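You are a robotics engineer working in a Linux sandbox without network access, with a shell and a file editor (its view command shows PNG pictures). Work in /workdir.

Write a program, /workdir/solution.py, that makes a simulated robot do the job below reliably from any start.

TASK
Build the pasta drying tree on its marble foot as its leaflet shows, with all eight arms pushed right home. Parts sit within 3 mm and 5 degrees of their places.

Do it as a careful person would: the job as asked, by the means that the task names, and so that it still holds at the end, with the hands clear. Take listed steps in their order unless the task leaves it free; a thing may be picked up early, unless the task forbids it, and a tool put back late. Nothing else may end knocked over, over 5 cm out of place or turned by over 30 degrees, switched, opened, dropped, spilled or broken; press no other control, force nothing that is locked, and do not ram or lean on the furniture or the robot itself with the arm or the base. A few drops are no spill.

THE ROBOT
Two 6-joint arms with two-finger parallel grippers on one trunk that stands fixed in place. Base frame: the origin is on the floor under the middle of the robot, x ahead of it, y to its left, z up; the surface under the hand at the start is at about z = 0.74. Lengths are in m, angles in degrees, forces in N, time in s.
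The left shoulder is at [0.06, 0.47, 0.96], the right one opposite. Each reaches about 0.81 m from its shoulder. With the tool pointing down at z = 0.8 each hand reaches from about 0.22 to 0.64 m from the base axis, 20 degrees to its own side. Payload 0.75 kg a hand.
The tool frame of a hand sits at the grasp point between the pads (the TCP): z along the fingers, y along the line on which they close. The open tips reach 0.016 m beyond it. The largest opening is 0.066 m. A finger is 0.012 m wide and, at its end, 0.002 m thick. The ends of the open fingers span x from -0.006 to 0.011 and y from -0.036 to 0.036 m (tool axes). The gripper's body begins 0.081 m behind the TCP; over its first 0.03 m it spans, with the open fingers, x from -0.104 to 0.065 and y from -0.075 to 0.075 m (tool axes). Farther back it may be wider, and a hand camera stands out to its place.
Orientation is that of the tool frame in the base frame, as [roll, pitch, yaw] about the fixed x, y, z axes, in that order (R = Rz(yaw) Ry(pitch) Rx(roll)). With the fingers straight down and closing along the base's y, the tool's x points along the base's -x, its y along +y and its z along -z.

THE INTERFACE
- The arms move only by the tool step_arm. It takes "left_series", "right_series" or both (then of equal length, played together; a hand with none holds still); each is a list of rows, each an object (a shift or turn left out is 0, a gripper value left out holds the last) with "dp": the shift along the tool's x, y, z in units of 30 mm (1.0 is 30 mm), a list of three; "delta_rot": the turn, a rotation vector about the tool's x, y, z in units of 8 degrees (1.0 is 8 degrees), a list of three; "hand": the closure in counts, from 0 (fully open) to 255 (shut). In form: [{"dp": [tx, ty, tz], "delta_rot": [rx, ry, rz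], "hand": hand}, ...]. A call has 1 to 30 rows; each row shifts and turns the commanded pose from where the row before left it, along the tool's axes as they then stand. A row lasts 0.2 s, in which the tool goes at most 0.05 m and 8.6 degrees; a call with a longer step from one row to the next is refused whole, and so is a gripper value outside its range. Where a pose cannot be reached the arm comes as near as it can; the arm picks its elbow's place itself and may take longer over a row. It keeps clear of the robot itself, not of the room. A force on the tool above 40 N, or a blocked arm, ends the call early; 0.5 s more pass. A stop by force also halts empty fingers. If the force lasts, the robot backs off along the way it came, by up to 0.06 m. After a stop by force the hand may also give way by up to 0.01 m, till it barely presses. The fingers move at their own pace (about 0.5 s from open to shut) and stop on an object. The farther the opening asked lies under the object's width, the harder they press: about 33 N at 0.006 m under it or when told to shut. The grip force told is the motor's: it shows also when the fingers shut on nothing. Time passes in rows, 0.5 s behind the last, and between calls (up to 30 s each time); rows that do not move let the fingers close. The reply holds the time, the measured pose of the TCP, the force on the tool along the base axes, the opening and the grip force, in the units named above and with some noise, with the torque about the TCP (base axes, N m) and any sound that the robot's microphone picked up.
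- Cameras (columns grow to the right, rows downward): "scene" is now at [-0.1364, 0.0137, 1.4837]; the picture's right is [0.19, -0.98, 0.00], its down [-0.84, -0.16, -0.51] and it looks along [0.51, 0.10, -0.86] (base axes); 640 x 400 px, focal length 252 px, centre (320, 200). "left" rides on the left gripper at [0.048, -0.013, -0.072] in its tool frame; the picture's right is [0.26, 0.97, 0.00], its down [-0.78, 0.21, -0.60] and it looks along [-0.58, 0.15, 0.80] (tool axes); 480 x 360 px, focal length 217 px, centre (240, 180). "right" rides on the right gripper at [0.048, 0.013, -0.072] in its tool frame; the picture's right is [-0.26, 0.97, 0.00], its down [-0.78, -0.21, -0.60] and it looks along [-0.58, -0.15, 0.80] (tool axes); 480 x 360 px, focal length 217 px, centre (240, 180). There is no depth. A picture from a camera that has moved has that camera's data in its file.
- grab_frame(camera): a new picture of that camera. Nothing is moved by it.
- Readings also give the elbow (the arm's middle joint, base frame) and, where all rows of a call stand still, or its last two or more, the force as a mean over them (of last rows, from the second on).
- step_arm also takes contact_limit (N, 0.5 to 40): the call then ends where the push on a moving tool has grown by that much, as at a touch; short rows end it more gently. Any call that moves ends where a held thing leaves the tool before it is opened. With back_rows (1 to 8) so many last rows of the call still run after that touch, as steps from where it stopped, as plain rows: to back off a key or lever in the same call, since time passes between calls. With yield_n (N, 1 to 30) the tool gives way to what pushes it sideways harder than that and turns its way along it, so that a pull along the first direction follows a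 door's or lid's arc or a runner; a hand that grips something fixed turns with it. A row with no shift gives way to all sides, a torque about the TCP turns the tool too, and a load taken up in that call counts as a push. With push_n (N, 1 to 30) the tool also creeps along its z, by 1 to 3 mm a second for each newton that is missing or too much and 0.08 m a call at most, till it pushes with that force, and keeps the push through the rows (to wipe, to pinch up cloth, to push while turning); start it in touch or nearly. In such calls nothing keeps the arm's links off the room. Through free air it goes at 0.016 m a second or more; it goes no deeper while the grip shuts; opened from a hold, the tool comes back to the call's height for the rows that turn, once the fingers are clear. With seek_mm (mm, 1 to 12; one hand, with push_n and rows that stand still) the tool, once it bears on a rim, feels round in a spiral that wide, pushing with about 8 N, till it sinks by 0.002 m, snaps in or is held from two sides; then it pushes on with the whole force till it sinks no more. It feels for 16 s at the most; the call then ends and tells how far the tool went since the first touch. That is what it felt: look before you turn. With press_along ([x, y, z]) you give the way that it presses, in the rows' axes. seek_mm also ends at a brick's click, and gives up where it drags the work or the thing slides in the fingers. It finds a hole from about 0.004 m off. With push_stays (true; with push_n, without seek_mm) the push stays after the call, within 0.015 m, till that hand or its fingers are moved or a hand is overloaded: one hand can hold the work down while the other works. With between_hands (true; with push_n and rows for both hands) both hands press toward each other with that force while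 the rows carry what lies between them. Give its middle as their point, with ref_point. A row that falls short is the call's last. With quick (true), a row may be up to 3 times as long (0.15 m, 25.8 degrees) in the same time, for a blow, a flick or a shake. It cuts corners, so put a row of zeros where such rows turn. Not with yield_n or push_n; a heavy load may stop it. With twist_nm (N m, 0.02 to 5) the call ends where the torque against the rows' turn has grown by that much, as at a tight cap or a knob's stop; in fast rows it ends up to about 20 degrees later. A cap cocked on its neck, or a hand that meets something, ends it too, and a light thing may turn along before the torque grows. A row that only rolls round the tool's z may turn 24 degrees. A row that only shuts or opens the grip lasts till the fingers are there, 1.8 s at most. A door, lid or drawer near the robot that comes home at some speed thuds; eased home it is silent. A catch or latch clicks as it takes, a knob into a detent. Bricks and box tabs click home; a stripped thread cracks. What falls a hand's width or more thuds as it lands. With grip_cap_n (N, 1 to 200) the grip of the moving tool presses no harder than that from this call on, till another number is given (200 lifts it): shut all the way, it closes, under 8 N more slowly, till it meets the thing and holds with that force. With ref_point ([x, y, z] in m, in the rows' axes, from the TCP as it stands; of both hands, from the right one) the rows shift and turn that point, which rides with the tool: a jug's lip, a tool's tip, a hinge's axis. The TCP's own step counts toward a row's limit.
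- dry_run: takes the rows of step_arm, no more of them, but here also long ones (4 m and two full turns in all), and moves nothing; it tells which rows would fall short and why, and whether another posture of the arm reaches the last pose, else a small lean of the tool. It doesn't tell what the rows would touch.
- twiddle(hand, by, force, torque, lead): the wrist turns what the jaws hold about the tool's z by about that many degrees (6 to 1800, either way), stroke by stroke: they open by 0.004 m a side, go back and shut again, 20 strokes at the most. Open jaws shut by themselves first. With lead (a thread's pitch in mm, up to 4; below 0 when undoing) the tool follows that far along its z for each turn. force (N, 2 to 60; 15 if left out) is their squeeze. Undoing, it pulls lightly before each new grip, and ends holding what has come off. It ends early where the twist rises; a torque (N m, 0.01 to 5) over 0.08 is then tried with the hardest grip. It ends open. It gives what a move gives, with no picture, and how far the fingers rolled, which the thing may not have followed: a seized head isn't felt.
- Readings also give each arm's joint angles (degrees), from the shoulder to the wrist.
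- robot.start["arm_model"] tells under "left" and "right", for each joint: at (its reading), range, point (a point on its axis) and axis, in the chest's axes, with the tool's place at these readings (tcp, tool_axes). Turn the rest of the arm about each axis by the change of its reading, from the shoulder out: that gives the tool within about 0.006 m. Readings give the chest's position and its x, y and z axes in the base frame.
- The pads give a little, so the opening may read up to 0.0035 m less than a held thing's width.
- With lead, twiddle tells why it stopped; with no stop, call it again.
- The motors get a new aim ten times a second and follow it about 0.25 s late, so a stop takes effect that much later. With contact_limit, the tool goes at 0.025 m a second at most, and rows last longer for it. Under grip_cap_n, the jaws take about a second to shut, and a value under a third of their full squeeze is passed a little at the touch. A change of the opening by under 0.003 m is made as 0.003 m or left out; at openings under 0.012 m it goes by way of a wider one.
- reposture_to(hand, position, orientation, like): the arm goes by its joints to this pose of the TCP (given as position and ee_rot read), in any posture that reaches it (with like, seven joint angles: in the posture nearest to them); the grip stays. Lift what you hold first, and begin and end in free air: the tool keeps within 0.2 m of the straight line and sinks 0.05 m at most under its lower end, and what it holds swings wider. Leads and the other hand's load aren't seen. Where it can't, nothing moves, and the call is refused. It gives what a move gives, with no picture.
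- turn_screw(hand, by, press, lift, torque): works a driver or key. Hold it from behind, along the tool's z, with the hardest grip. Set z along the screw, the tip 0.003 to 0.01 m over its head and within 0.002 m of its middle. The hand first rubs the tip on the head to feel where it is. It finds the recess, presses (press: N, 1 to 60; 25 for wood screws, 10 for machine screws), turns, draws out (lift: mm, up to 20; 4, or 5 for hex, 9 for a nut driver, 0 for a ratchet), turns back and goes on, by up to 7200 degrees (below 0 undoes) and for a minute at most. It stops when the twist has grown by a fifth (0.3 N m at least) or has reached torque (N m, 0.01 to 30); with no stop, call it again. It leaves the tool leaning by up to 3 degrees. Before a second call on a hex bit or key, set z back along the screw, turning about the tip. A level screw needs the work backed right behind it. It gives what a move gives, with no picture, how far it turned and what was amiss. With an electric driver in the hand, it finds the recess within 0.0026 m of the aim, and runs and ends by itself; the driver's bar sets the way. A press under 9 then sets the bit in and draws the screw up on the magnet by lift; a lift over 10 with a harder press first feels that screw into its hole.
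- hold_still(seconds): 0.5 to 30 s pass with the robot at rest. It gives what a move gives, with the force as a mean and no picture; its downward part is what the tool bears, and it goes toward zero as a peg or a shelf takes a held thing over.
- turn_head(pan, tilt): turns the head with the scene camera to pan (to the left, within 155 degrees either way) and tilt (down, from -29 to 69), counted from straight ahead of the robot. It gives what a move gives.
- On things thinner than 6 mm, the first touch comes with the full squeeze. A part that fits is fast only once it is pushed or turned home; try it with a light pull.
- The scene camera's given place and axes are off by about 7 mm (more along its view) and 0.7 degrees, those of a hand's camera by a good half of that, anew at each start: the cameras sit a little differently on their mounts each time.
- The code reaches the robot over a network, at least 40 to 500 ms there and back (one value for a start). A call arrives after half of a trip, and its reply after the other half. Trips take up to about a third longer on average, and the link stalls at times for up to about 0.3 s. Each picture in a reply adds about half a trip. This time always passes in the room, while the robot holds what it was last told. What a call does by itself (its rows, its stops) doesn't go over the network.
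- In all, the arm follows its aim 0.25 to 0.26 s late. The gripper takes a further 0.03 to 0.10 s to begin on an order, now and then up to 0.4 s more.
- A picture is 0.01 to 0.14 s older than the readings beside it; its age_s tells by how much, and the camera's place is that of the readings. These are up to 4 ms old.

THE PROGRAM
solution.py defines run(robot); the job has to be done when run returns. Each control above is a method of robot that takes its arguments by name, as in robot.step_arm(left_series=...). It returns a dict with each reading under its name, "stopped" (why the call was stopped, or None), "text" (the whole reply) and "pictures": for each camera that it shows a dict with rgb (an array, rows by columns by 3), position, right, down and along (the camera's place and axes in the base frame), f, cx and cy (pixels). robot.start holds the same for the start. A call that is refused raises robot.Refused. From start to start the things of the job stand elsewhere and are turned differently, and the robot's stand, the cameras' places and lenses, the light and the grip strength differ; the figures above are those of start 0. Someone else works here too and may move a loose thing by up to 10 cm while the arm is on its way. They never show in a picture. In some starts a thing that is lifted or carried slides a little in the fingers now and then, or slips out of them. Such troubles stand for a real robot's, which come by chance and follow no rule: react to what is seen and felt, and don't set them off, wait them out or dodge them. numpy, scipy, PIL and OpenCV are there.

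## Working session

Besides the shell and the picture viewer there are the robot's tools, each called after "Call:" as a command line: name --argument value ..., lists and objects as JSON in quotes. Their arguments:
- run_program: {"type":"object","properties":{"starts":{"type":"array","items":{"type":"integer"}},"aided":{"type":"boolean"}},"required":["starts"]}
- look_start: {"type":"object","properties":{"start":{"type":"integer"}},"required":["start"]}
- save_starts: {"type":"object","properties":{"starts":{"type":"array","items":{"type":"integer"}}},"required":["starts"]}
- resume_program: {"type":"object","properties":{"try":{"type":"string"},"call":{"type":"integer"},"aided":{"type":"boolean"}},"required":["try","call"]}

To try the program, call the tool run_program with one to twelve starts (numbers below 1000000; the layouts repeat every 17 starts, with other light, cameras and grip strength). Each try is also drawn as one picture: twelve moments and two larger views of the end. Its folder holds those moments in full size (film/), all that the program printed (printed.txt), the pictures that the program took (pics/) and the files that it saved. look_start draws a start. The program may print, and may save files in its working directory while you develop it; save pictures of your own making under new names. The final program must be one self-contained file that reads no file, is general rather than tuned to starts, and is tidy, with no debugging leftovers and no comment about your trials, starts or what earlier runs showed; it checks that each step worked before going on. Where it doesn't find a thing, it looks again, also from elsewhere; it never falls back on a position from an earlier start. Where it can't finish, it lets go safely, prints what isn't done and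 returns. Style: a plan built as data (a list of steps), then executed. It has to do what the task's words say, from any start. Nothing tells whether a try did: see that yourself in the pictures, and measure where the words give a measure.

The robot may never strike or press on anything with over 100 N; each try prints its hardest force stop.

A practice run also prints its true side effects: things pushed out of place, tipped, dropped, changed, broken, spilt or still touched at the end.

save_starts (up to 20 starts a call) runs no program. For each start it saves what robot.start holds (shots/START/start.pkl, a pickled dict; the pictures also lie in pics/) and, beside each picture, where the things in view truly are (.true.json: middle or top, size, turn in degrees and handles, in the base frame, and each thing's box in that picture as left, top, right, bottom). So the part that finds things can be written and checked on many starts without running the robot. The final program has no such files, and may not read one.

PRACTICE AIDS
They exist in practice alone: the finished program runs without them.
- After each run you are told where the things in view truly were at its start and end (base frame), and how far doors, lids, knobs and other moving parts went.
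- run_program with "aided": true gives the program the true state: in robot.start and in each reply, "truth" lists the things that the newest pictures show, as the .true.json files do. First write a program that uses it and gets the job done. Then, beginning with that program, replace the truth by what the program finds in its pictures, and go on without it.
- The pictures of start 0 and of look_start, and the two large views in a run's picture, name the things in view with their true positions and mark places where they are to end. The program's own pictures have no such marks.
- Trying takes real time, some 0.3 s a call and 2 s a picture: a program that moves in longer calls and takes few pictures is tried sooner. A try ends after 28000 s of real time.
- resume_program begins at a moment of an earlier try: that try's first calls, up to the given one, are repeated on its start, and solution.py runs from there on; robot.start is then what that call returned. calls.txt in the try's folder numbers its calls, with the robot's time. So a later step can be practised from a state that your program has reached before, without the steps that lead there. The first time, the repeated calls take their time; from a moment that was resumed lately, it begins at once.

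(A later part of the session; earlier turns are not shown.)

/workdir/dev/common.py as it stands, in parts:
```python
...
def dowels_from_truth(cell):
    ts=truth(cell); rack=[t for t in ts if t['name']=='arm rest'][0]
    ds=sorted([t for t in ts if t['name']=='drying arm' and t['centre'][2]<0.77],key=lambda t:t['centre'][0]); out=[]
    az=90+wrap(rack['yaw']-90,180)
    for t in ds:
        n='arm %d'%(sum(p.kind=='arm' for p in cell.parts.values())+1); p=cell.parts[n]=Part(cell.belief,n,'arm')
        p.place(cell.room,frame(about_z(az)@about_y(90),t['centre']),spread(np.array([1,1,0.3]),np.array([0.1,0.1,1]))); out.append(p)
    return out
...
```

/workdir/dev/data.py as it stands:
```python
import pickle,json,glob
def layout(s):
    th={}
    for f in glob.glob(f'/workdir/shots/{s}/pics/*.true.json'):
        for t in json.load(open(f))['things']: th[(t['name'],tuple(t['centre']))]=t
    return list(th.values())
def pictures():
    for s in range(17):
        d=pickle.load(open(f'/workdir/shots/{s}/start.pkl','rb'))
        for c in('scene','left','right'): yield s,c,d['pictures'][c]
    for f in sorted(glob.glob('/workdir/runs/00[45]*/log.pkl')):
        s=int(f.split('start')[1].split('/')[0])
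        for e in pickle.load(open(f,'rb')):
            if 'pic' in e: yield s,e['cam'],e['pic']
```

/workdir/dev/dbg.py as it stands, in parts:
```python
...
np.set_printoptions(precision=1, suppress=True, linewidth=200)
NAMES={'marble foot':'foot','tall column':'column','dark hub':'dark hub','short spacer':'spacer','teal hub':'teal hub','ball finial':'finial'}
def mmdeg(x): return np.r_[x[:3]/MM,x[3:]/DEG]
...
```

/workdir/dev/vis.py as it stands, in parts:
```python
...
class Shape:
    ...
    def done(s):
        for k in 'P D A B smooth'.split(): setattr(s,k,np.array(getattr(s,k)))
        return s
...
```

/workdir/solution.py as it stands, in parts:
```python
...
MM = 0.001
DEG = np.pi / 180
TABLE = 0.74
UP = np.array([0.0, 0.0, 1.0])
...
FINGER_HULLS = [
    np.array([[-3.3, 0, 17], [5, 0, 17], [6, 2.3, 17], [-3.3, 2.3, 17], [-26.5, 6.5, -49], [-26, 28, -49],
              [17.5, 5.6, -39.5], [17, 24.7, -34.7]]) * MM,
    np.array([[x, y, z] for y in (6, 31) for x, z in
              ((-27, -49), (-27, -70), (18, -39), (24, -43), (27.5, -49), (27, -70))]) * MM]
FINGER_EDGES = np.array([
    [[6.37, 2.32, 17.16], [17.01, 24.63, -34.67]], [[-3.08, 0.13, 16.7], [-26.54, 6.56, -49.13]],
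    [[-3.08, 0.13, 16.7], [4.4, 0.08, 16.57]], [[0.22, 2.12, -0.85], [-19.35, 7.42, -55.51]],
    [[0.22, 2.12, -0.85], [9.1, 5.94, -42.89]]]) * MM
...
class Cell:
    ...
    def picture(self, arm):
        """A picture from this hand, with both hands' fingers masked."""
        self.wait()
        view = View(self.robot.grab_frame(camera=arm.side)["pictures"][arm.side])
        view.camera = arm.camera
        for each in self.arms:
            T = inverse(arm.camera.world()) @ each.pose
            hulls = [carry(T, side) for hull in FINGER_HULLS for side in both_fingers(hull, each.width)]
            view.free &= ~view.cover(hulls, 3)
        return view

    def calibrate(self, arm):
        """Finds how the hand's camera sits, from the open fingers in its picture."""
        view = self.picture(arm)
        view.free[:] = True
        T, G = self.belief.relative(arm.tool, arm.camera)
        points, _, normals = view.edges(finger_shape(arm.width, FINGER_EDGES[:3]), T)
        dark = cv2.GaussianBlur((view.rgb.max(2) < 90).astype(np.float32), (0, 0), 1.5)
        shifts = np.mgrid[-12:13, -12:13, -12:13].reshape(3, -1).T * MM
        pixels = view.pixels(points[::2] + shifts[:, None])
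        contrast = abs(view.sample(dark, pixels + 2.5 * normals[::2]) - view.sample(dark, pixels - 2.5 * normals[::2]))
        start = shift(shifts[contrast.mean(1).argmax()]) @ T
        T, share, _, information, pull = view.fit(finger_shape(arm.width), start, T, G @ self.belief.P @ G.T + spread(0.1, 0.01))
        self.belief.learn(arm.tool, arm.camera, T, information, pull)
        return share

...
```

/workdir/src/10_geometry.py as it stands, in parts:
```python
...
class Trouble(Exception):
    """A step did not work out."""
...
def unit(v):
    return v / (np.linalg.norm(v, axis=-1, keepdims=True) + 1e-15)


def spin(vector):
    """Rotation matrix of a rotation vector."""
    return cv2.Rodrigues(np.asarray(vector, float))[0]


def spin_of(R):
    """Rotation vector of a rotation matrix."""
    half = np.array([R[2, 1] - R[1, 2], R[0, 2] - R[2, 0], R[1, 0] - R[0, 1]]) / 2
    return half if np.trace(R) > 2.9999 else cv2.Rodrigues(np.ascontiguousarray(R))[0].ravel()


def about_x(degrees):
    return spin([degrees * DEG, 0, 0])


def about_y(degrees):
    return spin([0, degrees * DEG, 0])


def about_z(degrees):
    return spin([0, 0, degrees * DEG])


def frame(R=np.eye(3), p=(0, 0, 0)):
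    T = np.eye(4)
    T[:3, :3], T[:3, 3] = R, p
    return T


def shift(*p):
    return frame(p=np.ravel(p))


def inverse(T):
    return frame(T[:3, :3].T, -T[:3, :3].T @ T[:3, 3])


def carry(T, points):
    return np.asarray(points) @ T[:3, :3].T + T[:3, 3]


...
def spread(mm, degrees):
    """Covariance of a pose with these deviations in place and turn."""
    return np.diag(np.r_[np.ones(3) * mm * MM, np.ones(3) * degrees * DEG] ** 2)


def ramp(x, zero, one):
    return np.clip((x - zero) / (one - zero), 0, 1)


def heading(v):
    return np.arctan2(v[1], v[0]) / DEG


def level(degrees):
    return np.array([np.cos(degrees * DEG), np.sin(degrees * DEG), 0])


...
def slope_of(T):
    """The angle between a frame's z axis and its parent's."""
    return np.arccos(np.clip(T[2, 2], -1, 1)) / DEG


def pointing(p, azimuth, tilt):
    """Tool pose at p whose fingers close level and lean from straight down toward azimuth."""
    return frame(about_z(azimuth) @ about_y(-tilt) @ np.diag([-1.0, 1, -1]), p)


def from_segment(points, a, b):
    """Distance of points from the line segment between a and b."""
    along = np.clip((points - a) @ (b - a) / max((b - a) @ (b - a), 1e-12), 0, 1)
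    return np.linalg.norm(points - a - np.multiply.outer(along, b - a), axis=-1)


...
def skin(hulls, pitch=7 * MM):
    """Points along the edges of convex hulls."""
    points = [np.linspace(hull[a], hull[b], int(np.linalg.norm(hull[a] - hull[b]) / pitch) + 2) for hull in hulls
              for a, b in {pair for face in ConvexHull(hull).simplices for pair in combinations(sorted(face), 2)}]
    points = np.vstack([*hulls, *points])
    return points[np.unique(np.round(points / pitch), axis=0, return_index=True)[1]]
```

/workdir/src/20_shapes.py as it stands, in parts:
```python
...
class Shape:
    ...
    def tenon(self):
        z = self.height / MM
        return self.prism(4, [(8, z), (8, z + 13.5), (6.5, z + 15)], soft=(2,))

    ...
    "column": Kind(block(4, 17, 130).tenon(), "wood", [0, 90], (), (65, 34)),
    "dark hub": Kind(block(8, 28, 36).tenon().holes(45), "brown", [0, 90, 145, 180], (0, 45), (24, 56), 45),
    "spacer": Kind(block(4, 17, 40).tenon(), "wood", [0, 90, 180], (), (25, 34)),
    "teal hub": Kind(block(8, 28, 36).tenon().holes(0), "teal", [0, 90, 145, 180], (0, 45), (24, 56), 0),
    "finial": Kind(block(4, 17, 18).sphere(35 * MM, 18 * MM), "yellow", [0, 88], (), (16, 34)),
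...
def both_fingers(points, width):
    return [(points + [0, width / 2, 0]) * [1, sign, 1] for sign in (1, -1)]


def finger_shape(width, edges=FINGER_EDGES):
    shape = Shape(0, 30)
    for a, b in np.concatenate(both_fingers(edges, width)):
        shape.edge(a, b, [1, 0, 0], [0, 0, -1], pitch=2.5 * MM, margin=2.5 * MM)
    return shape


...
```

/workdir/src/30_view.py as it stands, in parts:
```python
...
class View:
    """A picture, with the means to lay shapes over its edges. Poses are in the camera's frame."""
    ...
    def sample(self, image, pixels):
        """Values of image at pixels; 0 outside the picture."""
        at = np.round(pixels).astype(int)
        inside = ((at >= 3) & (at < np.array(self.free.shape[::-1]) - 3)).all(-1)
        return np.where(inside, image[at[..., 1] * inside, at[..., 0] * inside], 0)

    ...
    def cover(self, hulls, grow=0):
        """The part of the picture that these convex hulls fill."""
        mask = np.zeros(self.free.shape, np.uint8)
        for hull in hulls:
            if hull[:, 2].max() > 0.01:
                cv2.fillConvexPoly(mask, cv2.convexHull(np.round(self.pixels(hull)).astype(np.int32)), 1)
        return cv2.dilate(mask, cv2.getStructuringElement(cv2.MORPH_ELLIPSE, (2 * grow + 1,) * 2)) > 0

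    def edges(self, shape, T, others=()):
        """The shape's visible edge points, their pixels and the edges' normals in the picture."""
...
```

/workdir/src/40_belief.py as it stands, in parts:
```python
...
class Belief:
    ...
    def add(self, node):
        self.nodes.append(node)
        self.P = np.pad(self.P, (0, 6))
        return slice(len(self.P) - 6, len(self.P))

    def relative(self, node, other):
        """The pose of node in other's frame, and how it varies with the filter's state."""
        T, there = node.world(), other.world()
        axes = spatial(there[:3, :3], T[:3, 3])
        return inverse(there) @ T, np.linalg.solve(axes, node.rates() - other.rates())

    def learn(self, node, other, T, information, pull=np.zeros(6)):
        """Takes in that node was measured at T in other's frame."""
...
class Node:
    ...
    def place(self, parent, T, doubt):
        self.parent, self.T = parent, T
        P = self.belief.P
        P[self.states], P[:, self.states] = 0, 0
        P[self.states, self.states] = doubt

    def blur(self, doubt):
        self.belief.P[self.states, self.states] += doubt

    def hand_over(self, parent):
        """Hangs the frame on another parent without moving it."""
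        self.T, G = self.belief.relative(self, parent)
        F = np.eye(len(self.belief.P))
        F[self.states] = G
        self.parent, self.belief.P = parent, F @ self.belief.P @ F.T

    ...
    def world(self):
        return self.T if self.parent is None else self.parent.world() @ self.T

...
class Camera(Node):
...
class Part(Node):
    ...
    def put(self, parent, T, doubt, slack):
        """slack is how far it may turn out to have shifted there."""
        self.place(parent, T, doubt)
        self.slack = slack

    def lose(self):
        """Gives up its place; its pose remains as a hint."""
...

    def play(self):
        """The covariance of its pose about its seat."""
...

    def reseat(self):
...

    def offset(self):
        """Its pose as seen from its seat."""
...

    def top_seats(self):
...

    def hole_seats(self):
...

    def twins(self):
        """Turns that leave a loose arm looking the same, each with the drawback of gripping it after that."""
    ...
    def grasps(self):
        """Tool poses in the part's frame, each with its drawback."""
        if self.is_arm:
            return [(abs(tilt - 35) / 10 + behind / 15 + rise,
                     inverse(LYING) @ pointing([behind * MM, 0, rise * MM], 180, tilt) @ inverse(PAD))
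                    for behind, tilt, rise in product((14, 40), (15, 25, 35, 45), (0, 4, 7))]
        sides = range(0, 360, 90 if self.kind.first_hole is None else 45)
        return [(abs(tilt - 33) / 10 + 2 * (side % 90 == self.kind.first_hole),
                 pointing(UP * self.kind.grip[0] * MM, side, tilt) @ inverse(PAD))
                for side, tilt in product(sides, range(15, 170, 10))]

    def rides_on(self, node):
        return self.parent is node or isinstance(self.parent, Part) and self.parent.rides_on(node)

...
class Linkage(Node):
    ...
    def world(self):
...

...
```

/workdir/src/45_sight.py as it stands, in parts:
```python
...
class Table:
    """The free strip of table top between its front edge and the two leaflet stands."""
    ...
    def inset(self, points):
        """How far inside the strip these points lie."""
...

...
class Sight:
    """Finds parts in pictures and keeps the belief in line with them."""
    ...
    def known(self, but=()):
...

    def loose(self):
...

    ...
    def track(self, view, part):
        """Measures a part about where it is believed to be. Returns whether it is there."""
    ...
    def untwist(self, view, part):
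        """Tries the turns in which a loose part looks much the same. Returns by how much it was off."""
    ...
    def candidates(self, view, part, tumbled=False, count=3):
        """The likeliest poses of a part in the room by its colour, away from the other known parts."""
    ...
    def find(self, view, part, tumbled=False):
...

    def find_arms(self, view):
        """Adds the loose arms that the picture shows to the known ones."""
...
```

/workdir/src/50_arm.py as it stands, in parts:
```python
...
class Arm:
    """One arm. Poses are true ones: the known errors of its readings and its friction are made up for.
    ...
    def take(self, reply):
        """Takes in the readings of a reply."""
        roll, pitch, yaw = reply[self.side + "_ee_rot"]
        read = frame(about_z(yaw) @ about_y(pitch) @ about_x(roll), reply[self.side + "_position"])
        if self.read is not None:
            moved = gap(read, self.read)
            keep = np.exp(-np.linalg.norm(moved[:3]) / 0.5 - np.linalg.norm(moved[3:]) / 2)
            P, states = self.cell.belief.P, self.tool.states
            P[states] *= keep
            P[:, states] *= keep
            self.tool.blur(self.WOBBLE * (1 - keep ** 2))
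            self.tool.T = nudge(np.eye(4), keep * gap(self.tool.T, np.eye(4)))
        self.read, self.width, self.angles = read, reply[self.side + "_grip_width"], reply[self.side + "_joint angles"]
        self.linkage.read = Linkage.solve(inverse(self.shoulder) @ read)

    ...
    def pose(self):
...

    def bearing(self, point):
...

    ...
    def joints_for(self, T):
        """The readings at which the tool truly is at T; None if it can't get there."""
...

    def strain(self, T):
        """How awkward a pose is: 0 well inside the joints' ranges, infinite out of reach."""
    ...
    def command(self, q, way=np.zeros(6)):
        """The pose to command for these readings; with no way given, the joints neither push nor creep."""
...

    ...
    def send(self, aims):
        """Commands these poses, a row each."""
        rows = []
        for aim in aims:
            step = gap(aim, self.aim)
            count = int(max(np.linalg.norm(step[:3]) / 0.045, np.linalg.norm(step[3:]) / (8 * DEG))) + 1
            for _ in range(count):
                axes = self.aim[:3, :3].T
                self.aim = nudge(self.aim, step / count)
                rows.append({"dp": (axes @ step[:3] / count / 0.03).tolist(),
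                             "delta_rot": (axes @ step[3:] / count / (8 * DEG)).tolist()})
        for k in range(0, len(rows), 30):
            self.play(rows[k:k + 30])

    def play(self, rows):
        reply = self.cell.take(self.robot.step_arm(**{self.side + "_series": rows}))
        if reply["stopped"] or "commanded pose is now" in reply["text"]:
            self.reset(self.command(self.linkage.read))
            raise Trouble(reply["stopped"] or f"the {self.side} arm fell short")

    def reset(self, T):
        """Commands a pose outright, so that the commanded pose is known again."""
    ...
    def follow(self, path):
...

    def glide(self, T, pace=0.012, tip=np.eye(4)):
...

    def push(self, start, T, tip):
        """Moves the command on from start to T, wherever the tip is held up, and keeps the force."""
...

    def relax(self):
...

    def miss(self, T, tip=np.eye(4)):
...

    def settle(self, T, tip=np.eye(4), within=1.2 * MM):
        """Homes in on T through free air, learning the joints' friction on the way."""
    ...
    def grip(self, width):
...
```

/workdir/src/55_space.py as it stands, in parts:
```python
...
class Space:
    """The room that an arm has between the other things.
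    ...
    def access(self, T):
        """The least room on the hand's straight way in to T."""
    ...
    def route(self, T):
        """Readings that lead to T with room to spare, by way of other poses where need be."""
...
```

```bash
cd /workdir; python - <<'E'
def sub(f,a,b,n=1):
    s=open(f).read(); assert a in s,(f,a); open(f,'w').write(s.replace(a,b,n))
sub('src/50_arm.py','''        if reply["stopped"] or "commanded pose is now" in reply["text"]:
            self.reset(self.command(self.linkage.read))
            raise Trouble(reply["stopped"] or f"the {self.side} arm fell short")
''','''        stopped = reply["stopped"] or "commanded pose is now" in reply["text"]
        if stopped:
            self.reset(self.command(self.linkage.read))
        self.cell.feel()
        if stopped:
            raise Trouble(f"the {self.side} arm was stopped")
''')
sub('src/40_belief.py','''        return [(abs(tilt - 33) / 10 + 2 * (side % 90 == self.kind.first_hole),
                 pointing(UP * self.kind.grip[0] * MM, side, tilt) @ inverse(PAD))
                for side, tilt in product(sides, range(15, 170, 10))]
''','''        return [(abs(tilt - 33) / 10 + 2 * (side % 90 == self.kind.first_hole),
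                 pointing(UP * self.kind.grip[0] * MM, side, tilt) @ inverse(PAD))
                for side, tilt in product(sides, range(-35, 170, 10))]
''')
sub('src/40_belief.py','''    def rides_on(self''','''    def fills(self, width):
        """Whether fingers that stopped at this width can be holding it."""
        return -5 * MM < width - self.width < 3.5 * MM

    def below(self):
        """The parts that it stands on, from the foot up."""
        return [*self.host.below(), self.host] if self.host else []

    def rides_on(self''')
E
cat > src/60_cell.py <<'E'


# --------------------------------------------------------------- work cell

class Cell(Sight):
    """Moves the hands through free air, and looks with them and the head."""

    def __init__(self, robot):
        super().__init__()
        self.robot, self.foot = robot, self.parts["foot"]
        self.left, self.right = self.arms = Arm(self, "left"), Arm(self, "right")
        self.head = Camera(self.belief)
        self.take(robot.start)

    def other(self, arm):
        return self.right if arm is self.left else self.left

    def take(self, reply):
        for arm in self.arms:
            arm.take(reply)
        return reply

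    def feel(self):
        """Checks that the hands still have what they gripped."""
        for arm in self.arms:
            part = arm.load
            if part and not part.fills(arm.width):
                arm.load = None
                if part.host:
                    part.reseat()
                else:
                    part.lose()
                raise Trouble(f"the {part.name} slipped from the {arm.side} hand")

    def travel(self, arm, T):
        if arm.miss(T) > 0.01:
            arm.follow(Space(self, arm).route(T))

    def park(self, arm):
        if not (arm.load and arm.load.host):
            self.travel(arm, arm.parked)

    def picture(self, arm):
        """A picture from this hand, with both hands' fingers masked."""
        view = View(self.take(self.robot.grab_frame(camera=arm.side))["pictures"][arm.side], arm.camera)
        self.feel()
        for each in self.arms:
            T = inverse(arm.camera.world()) @ each.pose
            view.free &= ~view.cover([carry(T, side) for hull in FINGER_HULLS
                                      for side in both_fingers(hull, each.width)], 3)
        return view

    def overview(self):
        """A picture from the head, with the arms out of its way."""
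        if self.head.parent is None:
            self.robot.turn_head(pan=0, tilt=50)
        picture = self.robot.grab_frame(camera="scene")["pictures"]["scene"]
        if self.head.parent is None:
            axes = spin(spin_of(np.c_[picture["right"], picture["down"], picture["along"]]))
            self.head.place(self.room, frame(axes, picture["position"]), spread(10, 0.8))
        return View(picture, self.head)

    def calibrate(self, arm):
        """Finds how the hand's camera sits, from the open fingers in its picture."""
        view = self.picture(arm)
        view.free[:] = True
        T, G = self.belief.relative(arm.tool, arm.camera)
        points, _, normals = view.edges(finger_shape(arm.width, FINGER_EDGES[:3]), T)
        dark = cv2.GaussianBlur((view.rgb.max(2) < 90).astype(np.float32), (0, 0), 1.5)
        shifts = np.mgrid[-12:13, -12:13, -12:13].reshape(3, -1).T * MM
        pixels = view.pixels(points[::2] + shifts[:, None])
        contrast = abs(view.sample(dark, pixels + 2.5 * normals[::2]) - view.sample(dark, pixels - 2.5 * normals[::2]))
        start = shift(shifts[contrast.mean(1).argmax()]) @ T
        fit = view.fit(finger_shape(arm.width), start, T, G @ self.belief.P @ G.T + spread(0.1, 0.01))
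        if fit.share > 0.7:
            self.belief.learn(arm.tool, arm.camera, fit.T, fit.information, fit.pull)
        return fit.share > 0.7

    def peer(self, arm, point, side=0, height=0.19):
        """A picture of a point from the hand, at this height over it and turned to this side where it can be."""
        options = []
        for rise, turn, tilt in product((0, 0.1, 0.2), (0, -30, 30, -60, 60), (0, 15, -15, 30, 45)):
            T = pointing([0, 0, 0], arm.bearing(point) + side + turn, tilt)
            eye, ray = carry(T, arm.camera.T[:3, 3]), T[:3, :3] @ about_y(-20)[:, 2]
            distance = (height + rise + eye[2]) / -ray[2]
            T[:3, 3] = point - distance * ray - eye
            options.append((arm.strain(T) + 25 * distance + abs(turn) / 20, T))
        space = Space(self, arm)
        for cost, T in sorted(options, key=lambda option: option[0]):
            if cost < np.inf and space.room(arm.joints_for(T)) > 0.025:
                self.travel(arm, T)
                return self.picture(arm)
        return None

    def scan(self, view, wanted=None):
        """Brings the loose parts in a picture up to date, and looks for the lost ones."""
        for part in self.loose():
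            self.track(view, part)
        for part in self.parts.values():
            if part.parent is None and not part.is_arm and not self.find(view, part) and part is wanted:
                self.find(view, part, tumbled=True)
        self.find_arms(view)

    def whereabouts(self, part):
        """Where to look for a lost part: where it last was, where the head sees its colour, and then everywhere."""
        if part.at[2] > 0:
            yield np.r_[part.at[:2], TABLE]
        for arm in self.arms:
            self.park(arm)
        for T in self.candidates(self.overview(), part, part.at[2] > 0):
            yield T[:3, 3]
        for y in np.linspace(self.table.left - 0.12, self.table.right + 0.12, 5):
            for x in (self.table.front + 0.07, min(self.table.backs) - 0.1):
                yield np.array([x, y, TABLE])

    def seek(self, part):
        """Looks round the table until a lost part is found; of the arms, any one will do."""
        lost = len(self.known())
        for k, point in enumerate(self.whereabouts(part)):
            arm = min(self.arms, key=lambda each: each.distance(point) + (each.load is not None))
            self.park(self.other(arm))
            view = self.peer(arm, point, (0, 25, -25)[k % 3])
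            if view:
                self.scan(view, part)
            if part.parent is not None or part.is_arm and len(self.known()) > lost:
                return
        raise Trouble(f"the {part.name} is not to be found")

    def mislay(self, part):
        """Gives up the place of a part and of what is on it; the loose arms go together."""
        for each in self.known():
            if part in (each, *each.below()) or part.is_arm and each.is_arm and each.parent is part.parent is self.room:
                if each is not part:
                    each.lose()
        part.lose()
        for arm in self.arms:
            if arm.load and arm.load.parent is None:
                arm.load = None

    def confirm(self, arm, part):
        """Measures a part from where the hand is, and raises if it isn't as it was taken to be."""
        view = self.picture(arm)
        if self.track(view, part):
            if part.host:
                self.track(view, part.host)
            elif self.untwist(view, part) > 15:
                raise Trouble(f"the {part.name} is turned another way")
            return
        self.doubt(arm, part, view)

    def doubt(self, arm, part, view):
        """Deals with a part that was not seen in its place: a loose one is looked for, a fitted one looked at again."""
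        for side in (35, -35) if part.host or part.rides_on(self.other(arm).tool) else ():
            view = self.peer(arm, part.at, side, 0.1) or view
            if self.track(view, part):
                break
        else:
            self.mislay(part)
            self.scan(view, part)
        raise Trouble(f"the {part.name} was not seen where it should be")
E
cat > src/70_hands.py <<'E'


# ---------------------------------------------------------------- handling

Choice = namedtuple("Choice", "cost twin grasp destination")


class Handler(Cell):
    """Picks parts up, puts them down and fits them."""

    def choose(self, arm, part, destinations, extra=()):
        """The best grasp that has room both where the part is and at one of the destinations; None if none has."""
        space = Space(self, arm, part.opening, [part], extra)
        best, starts = Choice(np.inf, None, None, None), []
        for (roll, twin), (drawback, grasp) in product(part.twins(), part.grasps()):
            T = part.world() @ twin @ grasp
            starts.append(Choice(roll + drawback + arm.strain(T), twin, grasp, T))
        for cost, twin, grasp, T in sorted(starts, key=lambda choice: choice.cost):
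            if cost >= best.cost:
                break
            cost += self.squeeze(space, T)
            ends = [(cost + arm.strain(there @ grasp), there) for there in destinations if cost < best.cost]
            for total, there in sorted(ends, key=lambda end: end[0])[:6]:
                if total < best.cost:
                    total += self.squeeze(space, there @ grasp)
                    best = min(best, Choice(total, twin, grasp, there), key=lambda choice: choice.cost)
        return best if best.cost < np.inf else None

    @staticmethod
    def squeeze(space, T):
        """The drawback of how little room the hand has at T."""
        room = space.access(T)
        return 5 * ramp(room, 0.014, 0) if room > 2 * MM else np.inf

    def grasp(self, arm, part, grasp, looks=(APPROACH, 0.04)):
        """Shuts the fingers on a part, looking at it from these distances on the way in."""
        def goal(back):
            return part.world() @ grasp @ shift(0, 0, -back)

        self.park(self.other(arm))
        arm.grip(part.opening)
        self.travel(arm, goal(looks[0]))
        for back in (*looks[1:], 0.027):
            self.confirm(arm, part)
            arm.settle(goal(back), within=1.2 * MM if back < 0.03 else 4 * MM)
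        arm.glide(goal(0), 0.007)
        arm.grip(0)
        if not part.fills(arm.width):
            arm.grip(part.opening)
            arm.glide(arm.pose @ shift(0, 0, -APPROACH))
            raise Trouble(f"the {arm.side} hand missed the {part.name}")
        part.hand_over(arm.tool)
        part.blur(spread([1, 2, 1], [3, 1.5, 3]))
        between_pads = np.diag(np.array([0, 2.5 / MM, 0, 1 / DEG, 0, 1 / DEG]) ** 2)
        self.belief.learn(part, arm.tool, inverse(grasp), between_pads)
        arm.load, part.slack = part, spread([6, 0.5, 6], [1, 8, 1])

    def pick(self, arm, part, choice):
        part.T = part.T @ choice.twin
        self.grasp(arm, part, choice.grasp)
        arm.glide(shift(UP * 0.03) @ arm.pose, 0.007)

    def check_load(self, arm, view):
        """Measures how the held part now lies in the fingers."""
        part = arm.load
        for _ in range(2):
            if self.track(view, part):
                return
            part.blur(2 * part.slack)
        raise Trouble(f"the {part.name} is not to be seen in the {arm.side} hand")

    def let_go(self, arm):
        """Opens the fingers, leaving the part where it is, and draws the hand back."""
        part = arm.load
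        arm.relax()
        arm.load, clear = None, arm.pose @ shift(0, 0, -0.055)
        if part.host:
            clear = shift(part.world()[:3, 2] * 0.035 * part.is_arm) @ clear
            part.reseat()
        else:
            part.hand_over(self.room)
            T = part.T
            if slope_of(T) < 12:
                part.T, part.slack = frame(about_z(heading(T[:3, 0])), [*T[:2, 3], TABLE]), ON_TABLE
                part.blur(ON_TABLE / 9)
            else:
                part.slack = TUMBLED
                part.blur(TUMBLED / 4)
        arm.grip(part.opening)
        arm.glide(clear, 0.01)

    def set_down(self, arm, T):
        """Puts the held part on the table at T."""
        part = arm.load
        self.travel(arm, shift(UP * 0.035) @ T @ inverse(part.T))
        self.check_load(arm, self.picture(arm))
        arm.settle(shift(UP * 0.008) @ T, part.T, 2 * MM)
        arm.push(part.world(), shift(UP * -3 * MM) @ T, part.T)
        self.let_go(arm)
        self.confirm(arm, part)

    def enter(self, arm, host, seat):
        """Lines the held part up with a seat of host, by sight, and brings it home there."""
        part = arm.load

        def goal(out):
            return host.world() @ seat @ shift(0, 0, out) @ part.end

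        def look():
            view = self.picture(arm)
            self.check_load(arm, view)
            if not self.track(view, host):
                self.doubt(arm, host, view)
            for each in host.below()[-1:]:
                self.track(view, each)

        self.travel(arm, goal(part.depth + 0.035) @ inverse(part.T @ part.end))
        look()
        for lead in (7 * MM, 10 * MM, 13 * MM):
            for _ in range(3):
                arm.settle(goal(part.depth + 7 * MM), part.T @ part.end, 2 * MM)
                look()
                if arm.miss(goal(part.depth + 7 * MM), part.T @ part.end) < 3.5 * MM:
                    break
            arm.settle(goal(part.depth + 5 * MM), part.T @ part.end)
            arm.push(part.world() @ part.end, goal(part.depth - lead), part.T @ part.end)
            part.host, part.seat = host, seat
            if part.offset()[2, 3] < part.depth - 3.5 * MM and self.press(arm, goal(part.depth - lead)):
                return
            part.host = None
            arm.relax()
            arm.glide(part.world() @ shift(0, 0, part.depth + 7 * MM - (inverse(host.world() @ seat) @ part.world())[2, 3]),
                      0.004, part.T)
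        raise Trouble(f"the {part.name} does not go into its fit")

    def press(self, arm, start):
        """Pushes the held part on in its fit. It is home when it is felt to stop there."""
        part = arm.load
        for beyond in (3.5 * MM, 6 * MM, 9 * MM):
            goal = part.host.world() @ part.seat @ shift(0, 0, -beyond) @ part.end
            arm.push(start, goal, part.T @ part.end)
            start, out = goal, part.offset()[2, 3]
            if 2 * MM - beyond < out < 2 * MM:
                return True
        return False

    def proud(self, arm, part):
        """How far a fitted part is seen to stand out of its seat."""
        part.blur(spread(2, 1.5))
        view = self.picture(arm)
        self.track(view, part.host)
        if not self.track(view, part):
            self.doubt(arm, part, view)
        T = part.offset()
        return T[2, 3] + max(0, slope_of(T) - 2) * MM
E
cat > src/75_build.py <<'E'


# ---------------------------------------------------------------- building

SPAN = 0.16  # the radius that the fitted arms sweep


class Builder(Handler):
    """The steps of the job. The left hand stacks, turns and holds the tree; the right one fits the arms."""

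    def __init__(self, robot):
        super().__init__(robot)
        self.workplace, self.squared = None, set()

    def survey(self):
        """Calibrates the cameras, finds the table and all parts, and chooses where to build."""
        for arm in self.arms if self.table is None else ():
            for y in (0.3, 0.2, 0.38):
                arm.reset(pointing([0.3, y * arm.sign, 1.06], 0, 0))
                arm.grip(0.066)
                if self.calibrate(arm):
                    break
            arm.reset(arm.parked)
        first = self.overview() if self.table is None else None
        self.table = self.table or Table(first)
        for part in self.parts.values():
            while part.parent is None:
                self.seek(part)
        for arm in self.arms:
            self.park(arm)
        view = self.overview()
        if self.track(view, self.foot):
            self.table = Table(view)
        arms = [part.world() for part in self.parts.values() if part.is_arm]
        axis = np.linalg.svd([T[:3, 2] for T in arms])[2][0]
        self.table.rack = frame(about_z(heading(axis)), [*np.mean(arms, axis=0)[:2, 3], TABLE])
        self.workplace = self.best_workplace()

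    def small_parts(self):
        return [part for part in self.loose() if part is not self.foot and not part.is_arm]

    def best_workplace(self):
        """Where both hands reach the tree well and its arms can swing round; the foot's own place if that will do."""
        spots = np.vstack([self.foot.at, self.table.spots(0.01, 0.09)])
        rack = from_segment(spots, *carry(self.table.rack, [[0, -0.125, 0], [0, 0.125, 0]]))
        faults = np.array([self.left.distance(spots) - 0.6, self.right.distance(spots) - 0.71, 0.21 - rack,
                           spots[:, 0] + SPAN + 0.02 - min(self.table.backs), 0.085 - self.table.inset(spots)])
        drag = np.linalg.norm(spots - self.foot.at, axis=1)
        crowd = sum(ramp(np.linalg.norm(spots - part.at, axis=1), 0.2, 0.12) for part in self.small_parts())
        return spots[(20 * faults.clip(0).sum(0) + drag + 0.1 * (drag > 0) + 0.08 * crowd).argmin()]

    def canopy(self):
        """Points all over the room that the tree and its lower arms will take."""
        rings = [(0.03, z) for z in np.arange(0, 0.3, 0.02)] + [(r, 0.18) for r in np.arange(SPAN, 0.03, -0.02)]
        return np.array([self.workplace + level(a) * r + UP * z for r, z in rings for a in range(0, 360, 8)])

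    def in_the_way(self):
        """The small parts that the foot would run into, or that could not be taken from under the arms."""
        for part in self.small_parts():
            lane = from_segment(part.at, self.foot.at, self.workplace)
            if lane < min(0.095 + part.shape.radius, np.linalg.norm(part.at - self.foot.at) - 2 * MM):
                yield part
            elif part.name not in ("column", "dark hub") and np.linalg.norm(part.at - self.workplace) < 0.26:
                choice = self.choose(self.left, part, [part.world()], [self.canopy()])
                if choice is None or choice.cost > 5:
                    yield part

    def berths(self, part):
        """Free spots on the table, away from the tree, the best first."""
        spots = self.table.spots(0.02, 0.09 if part.is_arm else 0.05)
        arm = self.right if part.is_arm else self.left
        others = np.vstack([carry(other.world(), other.skin[::3]) for other in self.known([part])])
        room = np.linalg.norm(spots[:, None, :2] - others[:, :2], axis=2).min(1) - HALF_ARM * part.is_arm
        room = np.minimum(room, from_segment(spots, self.foot.at, self.workplace) - 0.075)
        faults = np.array([0.08 - room, 0.23 - np.linalg.norm(spots - self.workplace, axis=1),
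                           abs(arm.distance(spots) - 0.42) - 0.12, spots[:, 0] + 0.12 - min(self.table.backs)])
        cost = 10 * faults.clip(0).sum(0) + 0.3 * np.linalg.norm(spots - part.at, axis=1)
        chosen = []
        for k in np.argsort(cost):
            if room[k] > 0.045 and len(chosen) < 3 and all(np.linalg.norm(spots[k] - spot) > 0.05 for spot in chosen):
                chosen.append(spots[k])
        return chosen

    def resting_poses(self, part):
        """Lists of poses to put a part down in: standing, else lying across the left hand's way."""
        spots = self.berths(part)
        if not part.is_arm:
            for spot in spots:
                yield [frame(about_z(yaw), spot) for yaw in range(0, 360, 30)]
        for spot in spots:
            turns = range(0, 180, 30) if part.is_arm else (-90, 90)
            yield [frame(about_z(self.left.bearing(spot) + turn) @ about_y(90) @ about_z(face),
                         spot + UP * part.width / 2)
                   for turn in turns for face in ((0,) if part.is_arm else range(0, 360, 90))]

    def move_aside(self, part):
        """Moves a loose part to a free spot, with whichever hand can."""
        for destinations in self.resting_poses(part):
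            choices = [(self.choose(arm, part, destinations), arm) for arm in self.arms]
            choices = [(choice, arm) for choice, arm in choices if choice]
            if choices:
                choice, arm = min(choices, key=lambda entry: entry[0].cost + 5 * (entry[1].load is not None))
                self.empty(arm)
                self.pick(arm, part, choice)
                self.set_down(arm, choice.destination)
                return True
        return False

    def empty(self, arm, but=None):
        """Frees a hand: of the tree where it is, of a loose part at a free spot."""
        part = arm.load
        if part is None or part is but:
            return
        if part.host or part is self.foot:
            return self.let_go(arm)
        space = Space(self, arm, part.opening)
        for destinations in self.resting_poses(part):
            cost, T = self.easiest(arm, space, destinations)
            if cost < np.inf:
                return self.set_down(arm, T)
        raise Trouble(f"there is no place to put the {part.name} down")

    def easiest(self, arm, space, destinations):
        """The cost of the best of these poses for the held part, and that pose."""
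        tools = [T @ inverse(arm.load.T) for T in destinations]
        costs = [arm.strain(T) + self.squeeze(space, T) for T in tools]
        return min(costs), destinations[int(np.argmin(costs))]

    def fetch(self, arm, part, destinations):
        """Picks up a loose part so that it can be brought to one of the destinations."""
        choice = self.choose(arm, part, destinations)
        if choice:
            return self.pick(arm, part, choice)
        neighbours = sorted(self.small_parts(), key=lambda other: np.linalg.norm(other.at - part.at))
        if not any(self.move_aside(other) for other in [part] * part.is_arm + neighbours[:3]):
            self.mislay(part)
        raise Trouble(f"the {part.name} could not be taken as it lay")

    def make_room(self):
        for part in self.parts.values():
            if part.parent is None and not part.is_arm:
                self.seek(part)
        for arm in self.arms:
            self.empty(arm, self.foot)
        for part in list(self.in_the_way()):
            if not self.move_aside(part):
                self.workplace = self.best_workplace()

    def bring_foot(self):
        """Slides the foot, which is too heavy to lift, to the workplace by its tenon."""
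        foot = self.foot
        for arm in self.arms:
            self.empty(arm)
        if foot.parent is None:
            self.seek(foot)
        if np.linalg.norm(foot.at - self.workplace) > 0.012:
            self.workplace = self.best_workplace()
            self.make_room()
        if np.linalg.norm(foot.at - self.workplace) > 0.012:
            ends = [frame(about_z(turn) @ foot.world()[:3, :3], self.workplace) for turn in (0, -20, 20)]
            choices = [(self.choose(arm, foot, ends), arm) for arm in self.arms]
            choice, arm = min(choices, key=lambda entry: entry[0].cost if entry[0] else np.inf)
            if choice is None:
                raise Trouble("neither hand can slide the foot")
            self.grasp(arm, foot, choice.grasp)
            for _ in range(3):
                if np.linalg.norm(foot.at - self.workplace) > 0.007:
                    lead = unit(self.workplace - foot.at) * 5 * MM
                    arm.glide(shift(lead) @ choice.destination, 0.006, foot.T)
            self.let_go(arm)
            self.park(self.right)
        for side in (20, -20):
            self.park(self.right)
            if not self.peer(self.left, foot.at + UP * 0.03, side, 0.06):
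                raise Trouble("the left hand can't get near the foot")
            self.confirm(self.left, foot)

    def fit(self, arm, part, host, seats):
        """Fits a part at one of these seats of host, lets go, and sees that it is home."""
        self.empty(arm, part)
        if part.host is None:
            if part.parent is None:
                self.seek(part)
            destinations = [host.world() @ seat for seat in seats]
            if arm.load is None:
                self.fetch(arm, part, destinations)
            cost, T = self.easiest(arm, Space(self, arm, part.opening), destinations)
            if cost == np.inf:
                self.empty(arm)
                raise Trouble(f"the {part.name} lay awkwardly in the hand")
            self.enter(arm, host, next(seat for seat, there in zip(seats, destinations) if there is T))
        else:
            if arm.load is None:
                choice = self.choose(arm, part, [part.world()])
                if choice is None:
                    raise Trouble(f"the {part.name} is out of the hand's reach")
                self.grasp(arm, part, choice.grasp)
            self.press(arm, part.world() @ part.end)
        self.let_go(arm)
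        if self.proud(arm, part) > 1.6 * MM:
            raise Trouble(f"the {part.name} is not quite home")
        part.home = True

    def stack(self, name, host_name):
        part, host = self.parts[name], self.parts[host_name]
        self.empty(self.right)
        self.park(self.right)
        self.fit(self.left, part, host, host.top_seats())

    def turn(self, hub, degrees):
        """Turns the whole tree by the held hub, keeping it upright over its foot."""
        foot, below = self.foot, hub.below()
        drift = (self.workplace - foot.at).clip(-3 * MM, 3 * MM) * (abs(degrees) > 30)
        at = foot.at + drift + UP * sum(part.shape.height for part in below)
        try:
            self.left.glide(frame(about_z(heading(hub.world()[:3, 0]) + degrees), at), 0.012, hub.T)
        finally:
            if hub.parent is self.left.tool and abs(degrees) > 6:
                for part in below[1:]:
                    part.reseat()
                foot.T = foot.T @ frame(about_z(heading(hub.offset()[:3, 0])))
                foot.blur(spread([4, 4, 0], [0, 0, 5]))
                self.belief.learn(hub, hub.host, hub.seat, np.linalg.inv(hub.play()))

    def stroke(self, hub):
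        """Takes the hub anew by two flats without holes, and turns it clockwise into the holding pose."""
        self.empty(self.left)
        side, yaw = self.left.bearing(self.foot.at) - 45, heading(hub.world()[:3, 0])
        degrees = (yaw + hub.kind.first_hole + 45 - side - 8) % 90 + 8

        def grasp(tilt):
            return pointing(UP * 0.028, side + degrees - yaw, tilt) @ inverse(PAD)

        tilt = min((30, 35, 40, 45), key=lambda tilt: abs(tilt - 40) / 10 + sum(
            self.left.strain(hub.world() @ frame(about_z(turn)) @ grasp(tilt)) for turn in (0, -degrees)))
        self.grasp(self.left, hub, grasp(tilt), looks=(0.055,))
        self.turn(hub, -degrees - PLAY)
        self.turn(hub, PLAY)

    def fitted_arms(self, hub):
        return [part for part in self.parts.values() if part.is_arm and part.host is hub]

    def present(self, hub):
        """Turns and holds the tree with a hole that wants an arm toward the right hand; gives its seat and its arm."""
        for _ in range(5):
            if self.left.load is hub:
                facing = level(self.left.bearing(self.foot.at) - 90)
                seat = max(hub.hole_seats(), key=lambda seat: (hub.world() @ seat)[:3, 2] @ facing)
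                there = [part for part in self.fitted_arms(hub) if np.allclose(part.seat, seat)]
                if not (there and there[0].home) and (hub.world() @ seat)[:3, 2] @ facing > 0.95:
                    return seat, there[0] if there else None
            if self.right.load and self.right.load.host:
                self.let_go(self.right)
            self.stroke(hub)
        raise Trouble(f"no hole of the {hub.name} comes round")

    def fit_arm(self, hub_name, _):
        hub = self.parts[hub_name]
        seat, part = self.present(hub)
        part = part or self.right.load
        if part is None:
            spare = [part for part in self.parts.values() if part.is_arm and part.host is None]
            if not any(part.parent for part in spare):
                self.seek(spare[0])
            part = min((part for part in spare if part.parent), key=lambda part: self.right.distance(part.at))
        self.fit(self.right, part, hub, [seat])

    def square_up(self, hub_name):
        """Turning leaves every tenon at one end of its play; turning back and forth shares that out."""
        hub = self.parts[hub_name]
        self.park(self.right)
        if self.left.load is not hub:
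            self.stroke(hub)
        joints = len(hub.below())
        self.turn(hub, PLAY * (2 * joints - 3))
        self.turn(hub, -PLAY * (joints - 2))
        self.let_go(self.left)
        self.confirm(self.left, hub)
        self.squared.add(hub_name)

    def withdraw(self):
        """Frees both hands and takes them clear, as far as that can be done."""
        for arm in self.arms:
            for action in (self.empty, self.park):
                try:
                    action(arm)
                except Trouble as trouble:
                    print(trouble)
E
cat > src/80_plan.py <<'E'


# -------------------------------------------------------------------- plan

Step = namedtuple("Step", "words action arguments")


def tier(hub):
    return [*(Step(f"push arm {n} of 4 home in the {hub}", Builder.fit_arm, (hub, n)) for n in range(1, 5)),
            Step(f"square up the tree under the {hub}", Builder.square_up, (hub,))]


PLAN = [
    Step("find the parts", Builder.survey, ()),
    Step("make room for the tree", Builder.make_room, ()),
    Step("bring the foot within reach", Builder.bring_foot, ()),
    Step("put the column on the foot", Builder.stack, ("column", "foot")),
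    Step("put the dark hub on the column", Builder.stack, ("dark hub", "column")),
    *tier("dark hub"),
    Step("put the spacer on the dark hub", Builder.stack, ("spacer", "dark hub")),
    Step("put the teal hub on the spacer", Builder.stack, ("teal hub", "spacer")),
    *tier("teal hub"),
    Step("put the finial on the teal hub", Builder.stack, ("finial", "teal hub")),
]
TRIES = 8


def holds(builder, step):
    """Whether what a finished step achieved is still so."""
    if step.action is Builder.bring_foot:
        return builder.foot.parent is not None and np.linalg.norm(builder.foot.at - builder.workplace) < 0.04
    if step.action is Builder.stack:
        return builder.parts[step.arguments[0]].home
    if step.action is Builder.fit_arm:
        return sum(part.home for part in builder.fitted_arms(builder.parts[step.arguments[0]])) >= step.arguments[1]
    return True


def run(robot):
    builder, finished, failures = Builder(robot), set(), Counter()
    while True:
        open_steps = [step for step in PLAN if step not in finished or not holds(builder, step)]
        if not open_steps or failures[open_steps[0]] >= TRIES:
            break
        step = open_steps[0]
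        try:
            step.action(builder, *step.arguments)
            finished.add(step)
            print("done:", step.words)
        except Trouble as trouble:
            failures[step] += 1
            print(f"trouble ({step.words}): {trouble}")
    builder.withdraw()
    for step in open_steps:
        print("not done:", step.words)
E
cat > dev/fake.py <<'E'
# offline dry run: ideal kinematics, no vision
import sys,time; sys.path.insert(0,'/workdir/dev')
import glob
exec(''.join(open(f).read() for f in sorted(glob.glob('/workdir/src/*.py'))))
from data import layout,pictures
import pickle
np.set_printoptions(precision=1,suppress=True,linewidth=200)
NAMES={'marble foot':'foot','tall column':'column','dark hub':'dark hub','short spacer':'spacer','teal hub':'teal hub','ball finial':'finial'}
class Fake:
    class Refused(Exception): pass
    def __init__(s):
        s.T={'left':pointing([.27,.1,1.06],0,0),'right':pointing([.31,-.16,1.04],0,0)}; s.w={'left':.066,'right':.066}; s.calls=s.rows=s.pics=0; s.start=s.reply(); s.target=None
    def reply(s):
        r={'stopped':None,'text':''}; s.calls+=1
        for k,T in s.T.items():
            R=T[:3,:3]; r[k+'_position']=T[:3,3]; r[k+'_ee_rot']=[heading([R[2,2],R[2,1]]),-np.arcsin(R[2,0])/DEG,heading(R[:,0])]; r[k+'_grip_width']=s.w[k]; r[k+'_joint angles']=[]
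        return r
    def step_arm(s,**kw):
        (k,rows),=kw.items(); k=k.split('_')[0]; s.rows+=len(rows)
        for r in rows:
            if 'dp' in r: s.T[k]=s.T[k]@frame(spin(np.array(r['delta_rot'])*8*DEG),np.array(r['dp'])*.03)
            if 'hand' in r: s.w[k]=s.target.width if r['hand']==255 else .066*(1-r['hand']/255)
        return s.reply()
    def reposture_to(s,hand,position,orientation,like):
        s.T[hand]=frame(about_z(orientation[2])@about_y(orientation[1])@about_x(orientation[0]),position); return s.reply()
Arm.lag=lambda s,q,w: 0*q
def pic(s,arm): s.robot.pics+=1; return 1
Cell.picture=pic; Sight.track=lambda s,v,p:True; Sight.untwist=lambda s,v,p:0
def press(s,arm,start): p=arm.load; arm.push(start,p.host.world()@p.seat@p.end,p.T@p.end); return True
Handler.press=press
og=Handler.grasp
def grasp(s,arm,part,g,**k):
    s.robot.target=part; T=part.world()@g
    if not part.host: LOG.append('%s:%s t%.0f s%.1f'%(arm.side[0],part.name,180-slope_of(T),arm.strain(T)))
    elif arm.strain(T)>2: LOG.append('hold s%.1f'%arm.strain(T))
    og(s,arm,part,g,**k)
Handler.grasp=grasp
oe=Handler.enter
def enter(s,arm,host,seat):
    oe(s,arm,host,seat); x=arm.strain(arm.pose)
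    if x>1: LOG.append('(in s%.1f)'%x)
Handler.enter=enter
FRONT={}
def survey(s):
    d=pickle.load(open(f'/workdir/shots/{S}/start.pkl','rb')); p=d['pictures']['scene']
    s.head.place(s.room,frame(spin(spin_of(np.c_[p['right'],p['down'],p['along']])),p['position']),spread(1,1)); s.table=Table(View(p,s.head))
    s.table.backs=[max(s.table.backs)-0.005]*2
    for a in s.arms: a.reset(a.parked)
    L=layout(S); n=0; ds=[t for t in L if t['name']=='drying arm']
    rack=[t for t in L if t['name']=='arm rest']; rack=rack[0] if rack else dict(centre=[.57,-.17,0],yaw=-90)
    s.table.rack=frame(about_z(rack['yaw']),rack['centre'][:2]+[TABLE])
    for t in L:
        if t['name'] in NAMES: s.parts[NAMES[t['name']]].put(s.room,frame(about_z(t['yaw']),t['centre'][:2]+[TABLE]),spread(1,1),ON_TABLE)
    for k in range(8): s.parts[f'arm {k+1}'].put(s.room,s.table.rack@shift(0,(k-3.5)*.035,.021)@LYING,spread(1,1),TUMBLED)
    s.workplace=s.best_workplace(); LOG.append('foot %s W %s'%(s.foot.at[:2]/MM,s.workplace[:2]/MM))
PLAN[0]=Step('find',survey,())
_print=print
def print(*a):
    if not str(a[0]).startswith('done'): LOG.append('\n   !! '+' '.join(map(str,a))+'\n')
for S in map(int,sys.argv[1:]):
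    LOG=[]; t=time.time(); r=Fake(); run(r); _print(S,'%.0fs calls %d rows %d pics %d'%(time.time()-t,r.calls,r.rows,r.pics),' | '.join(l for l in LOG if not (l.startswith('r:arm') and l.endswith('t35 s0.0'))))
E
python dev/fake.py 0 2
```

```text
0 5s calls 304 rows 2750 pics 83 foot [434.  22.] W [434.  22.] | l:teal hub t35 s0.0 | l:column t35 s0.4 | l:dark hub t35 s0.1 | r:arm 1 t25 s0.0 | r:arm 2 t35 s0.1 | l:spacer t35 s0.0 | l:teal hub t35 s0.0 | r:arm 8 t25 s0.0 | l:finial t35 s0.0
2 4s calls 301 rows 2679 pics 83 foot [437.  84.] W [437.  84.] | l:finial t25 s0.0 | l:column t35 s0.1 | l:dark hub t35 s0.0 | r:arm 1 t35 s3.0 | r:arm 2 t25 s1.5 | r:arm 3 t25 s0.5 | r:arm 4 t35 s0.3 | l:spacer t35 s0.0 | l:teal hub t35 s0.0 | r:arm 8 t25 s0.0 | l:finial t25 s0.0
```

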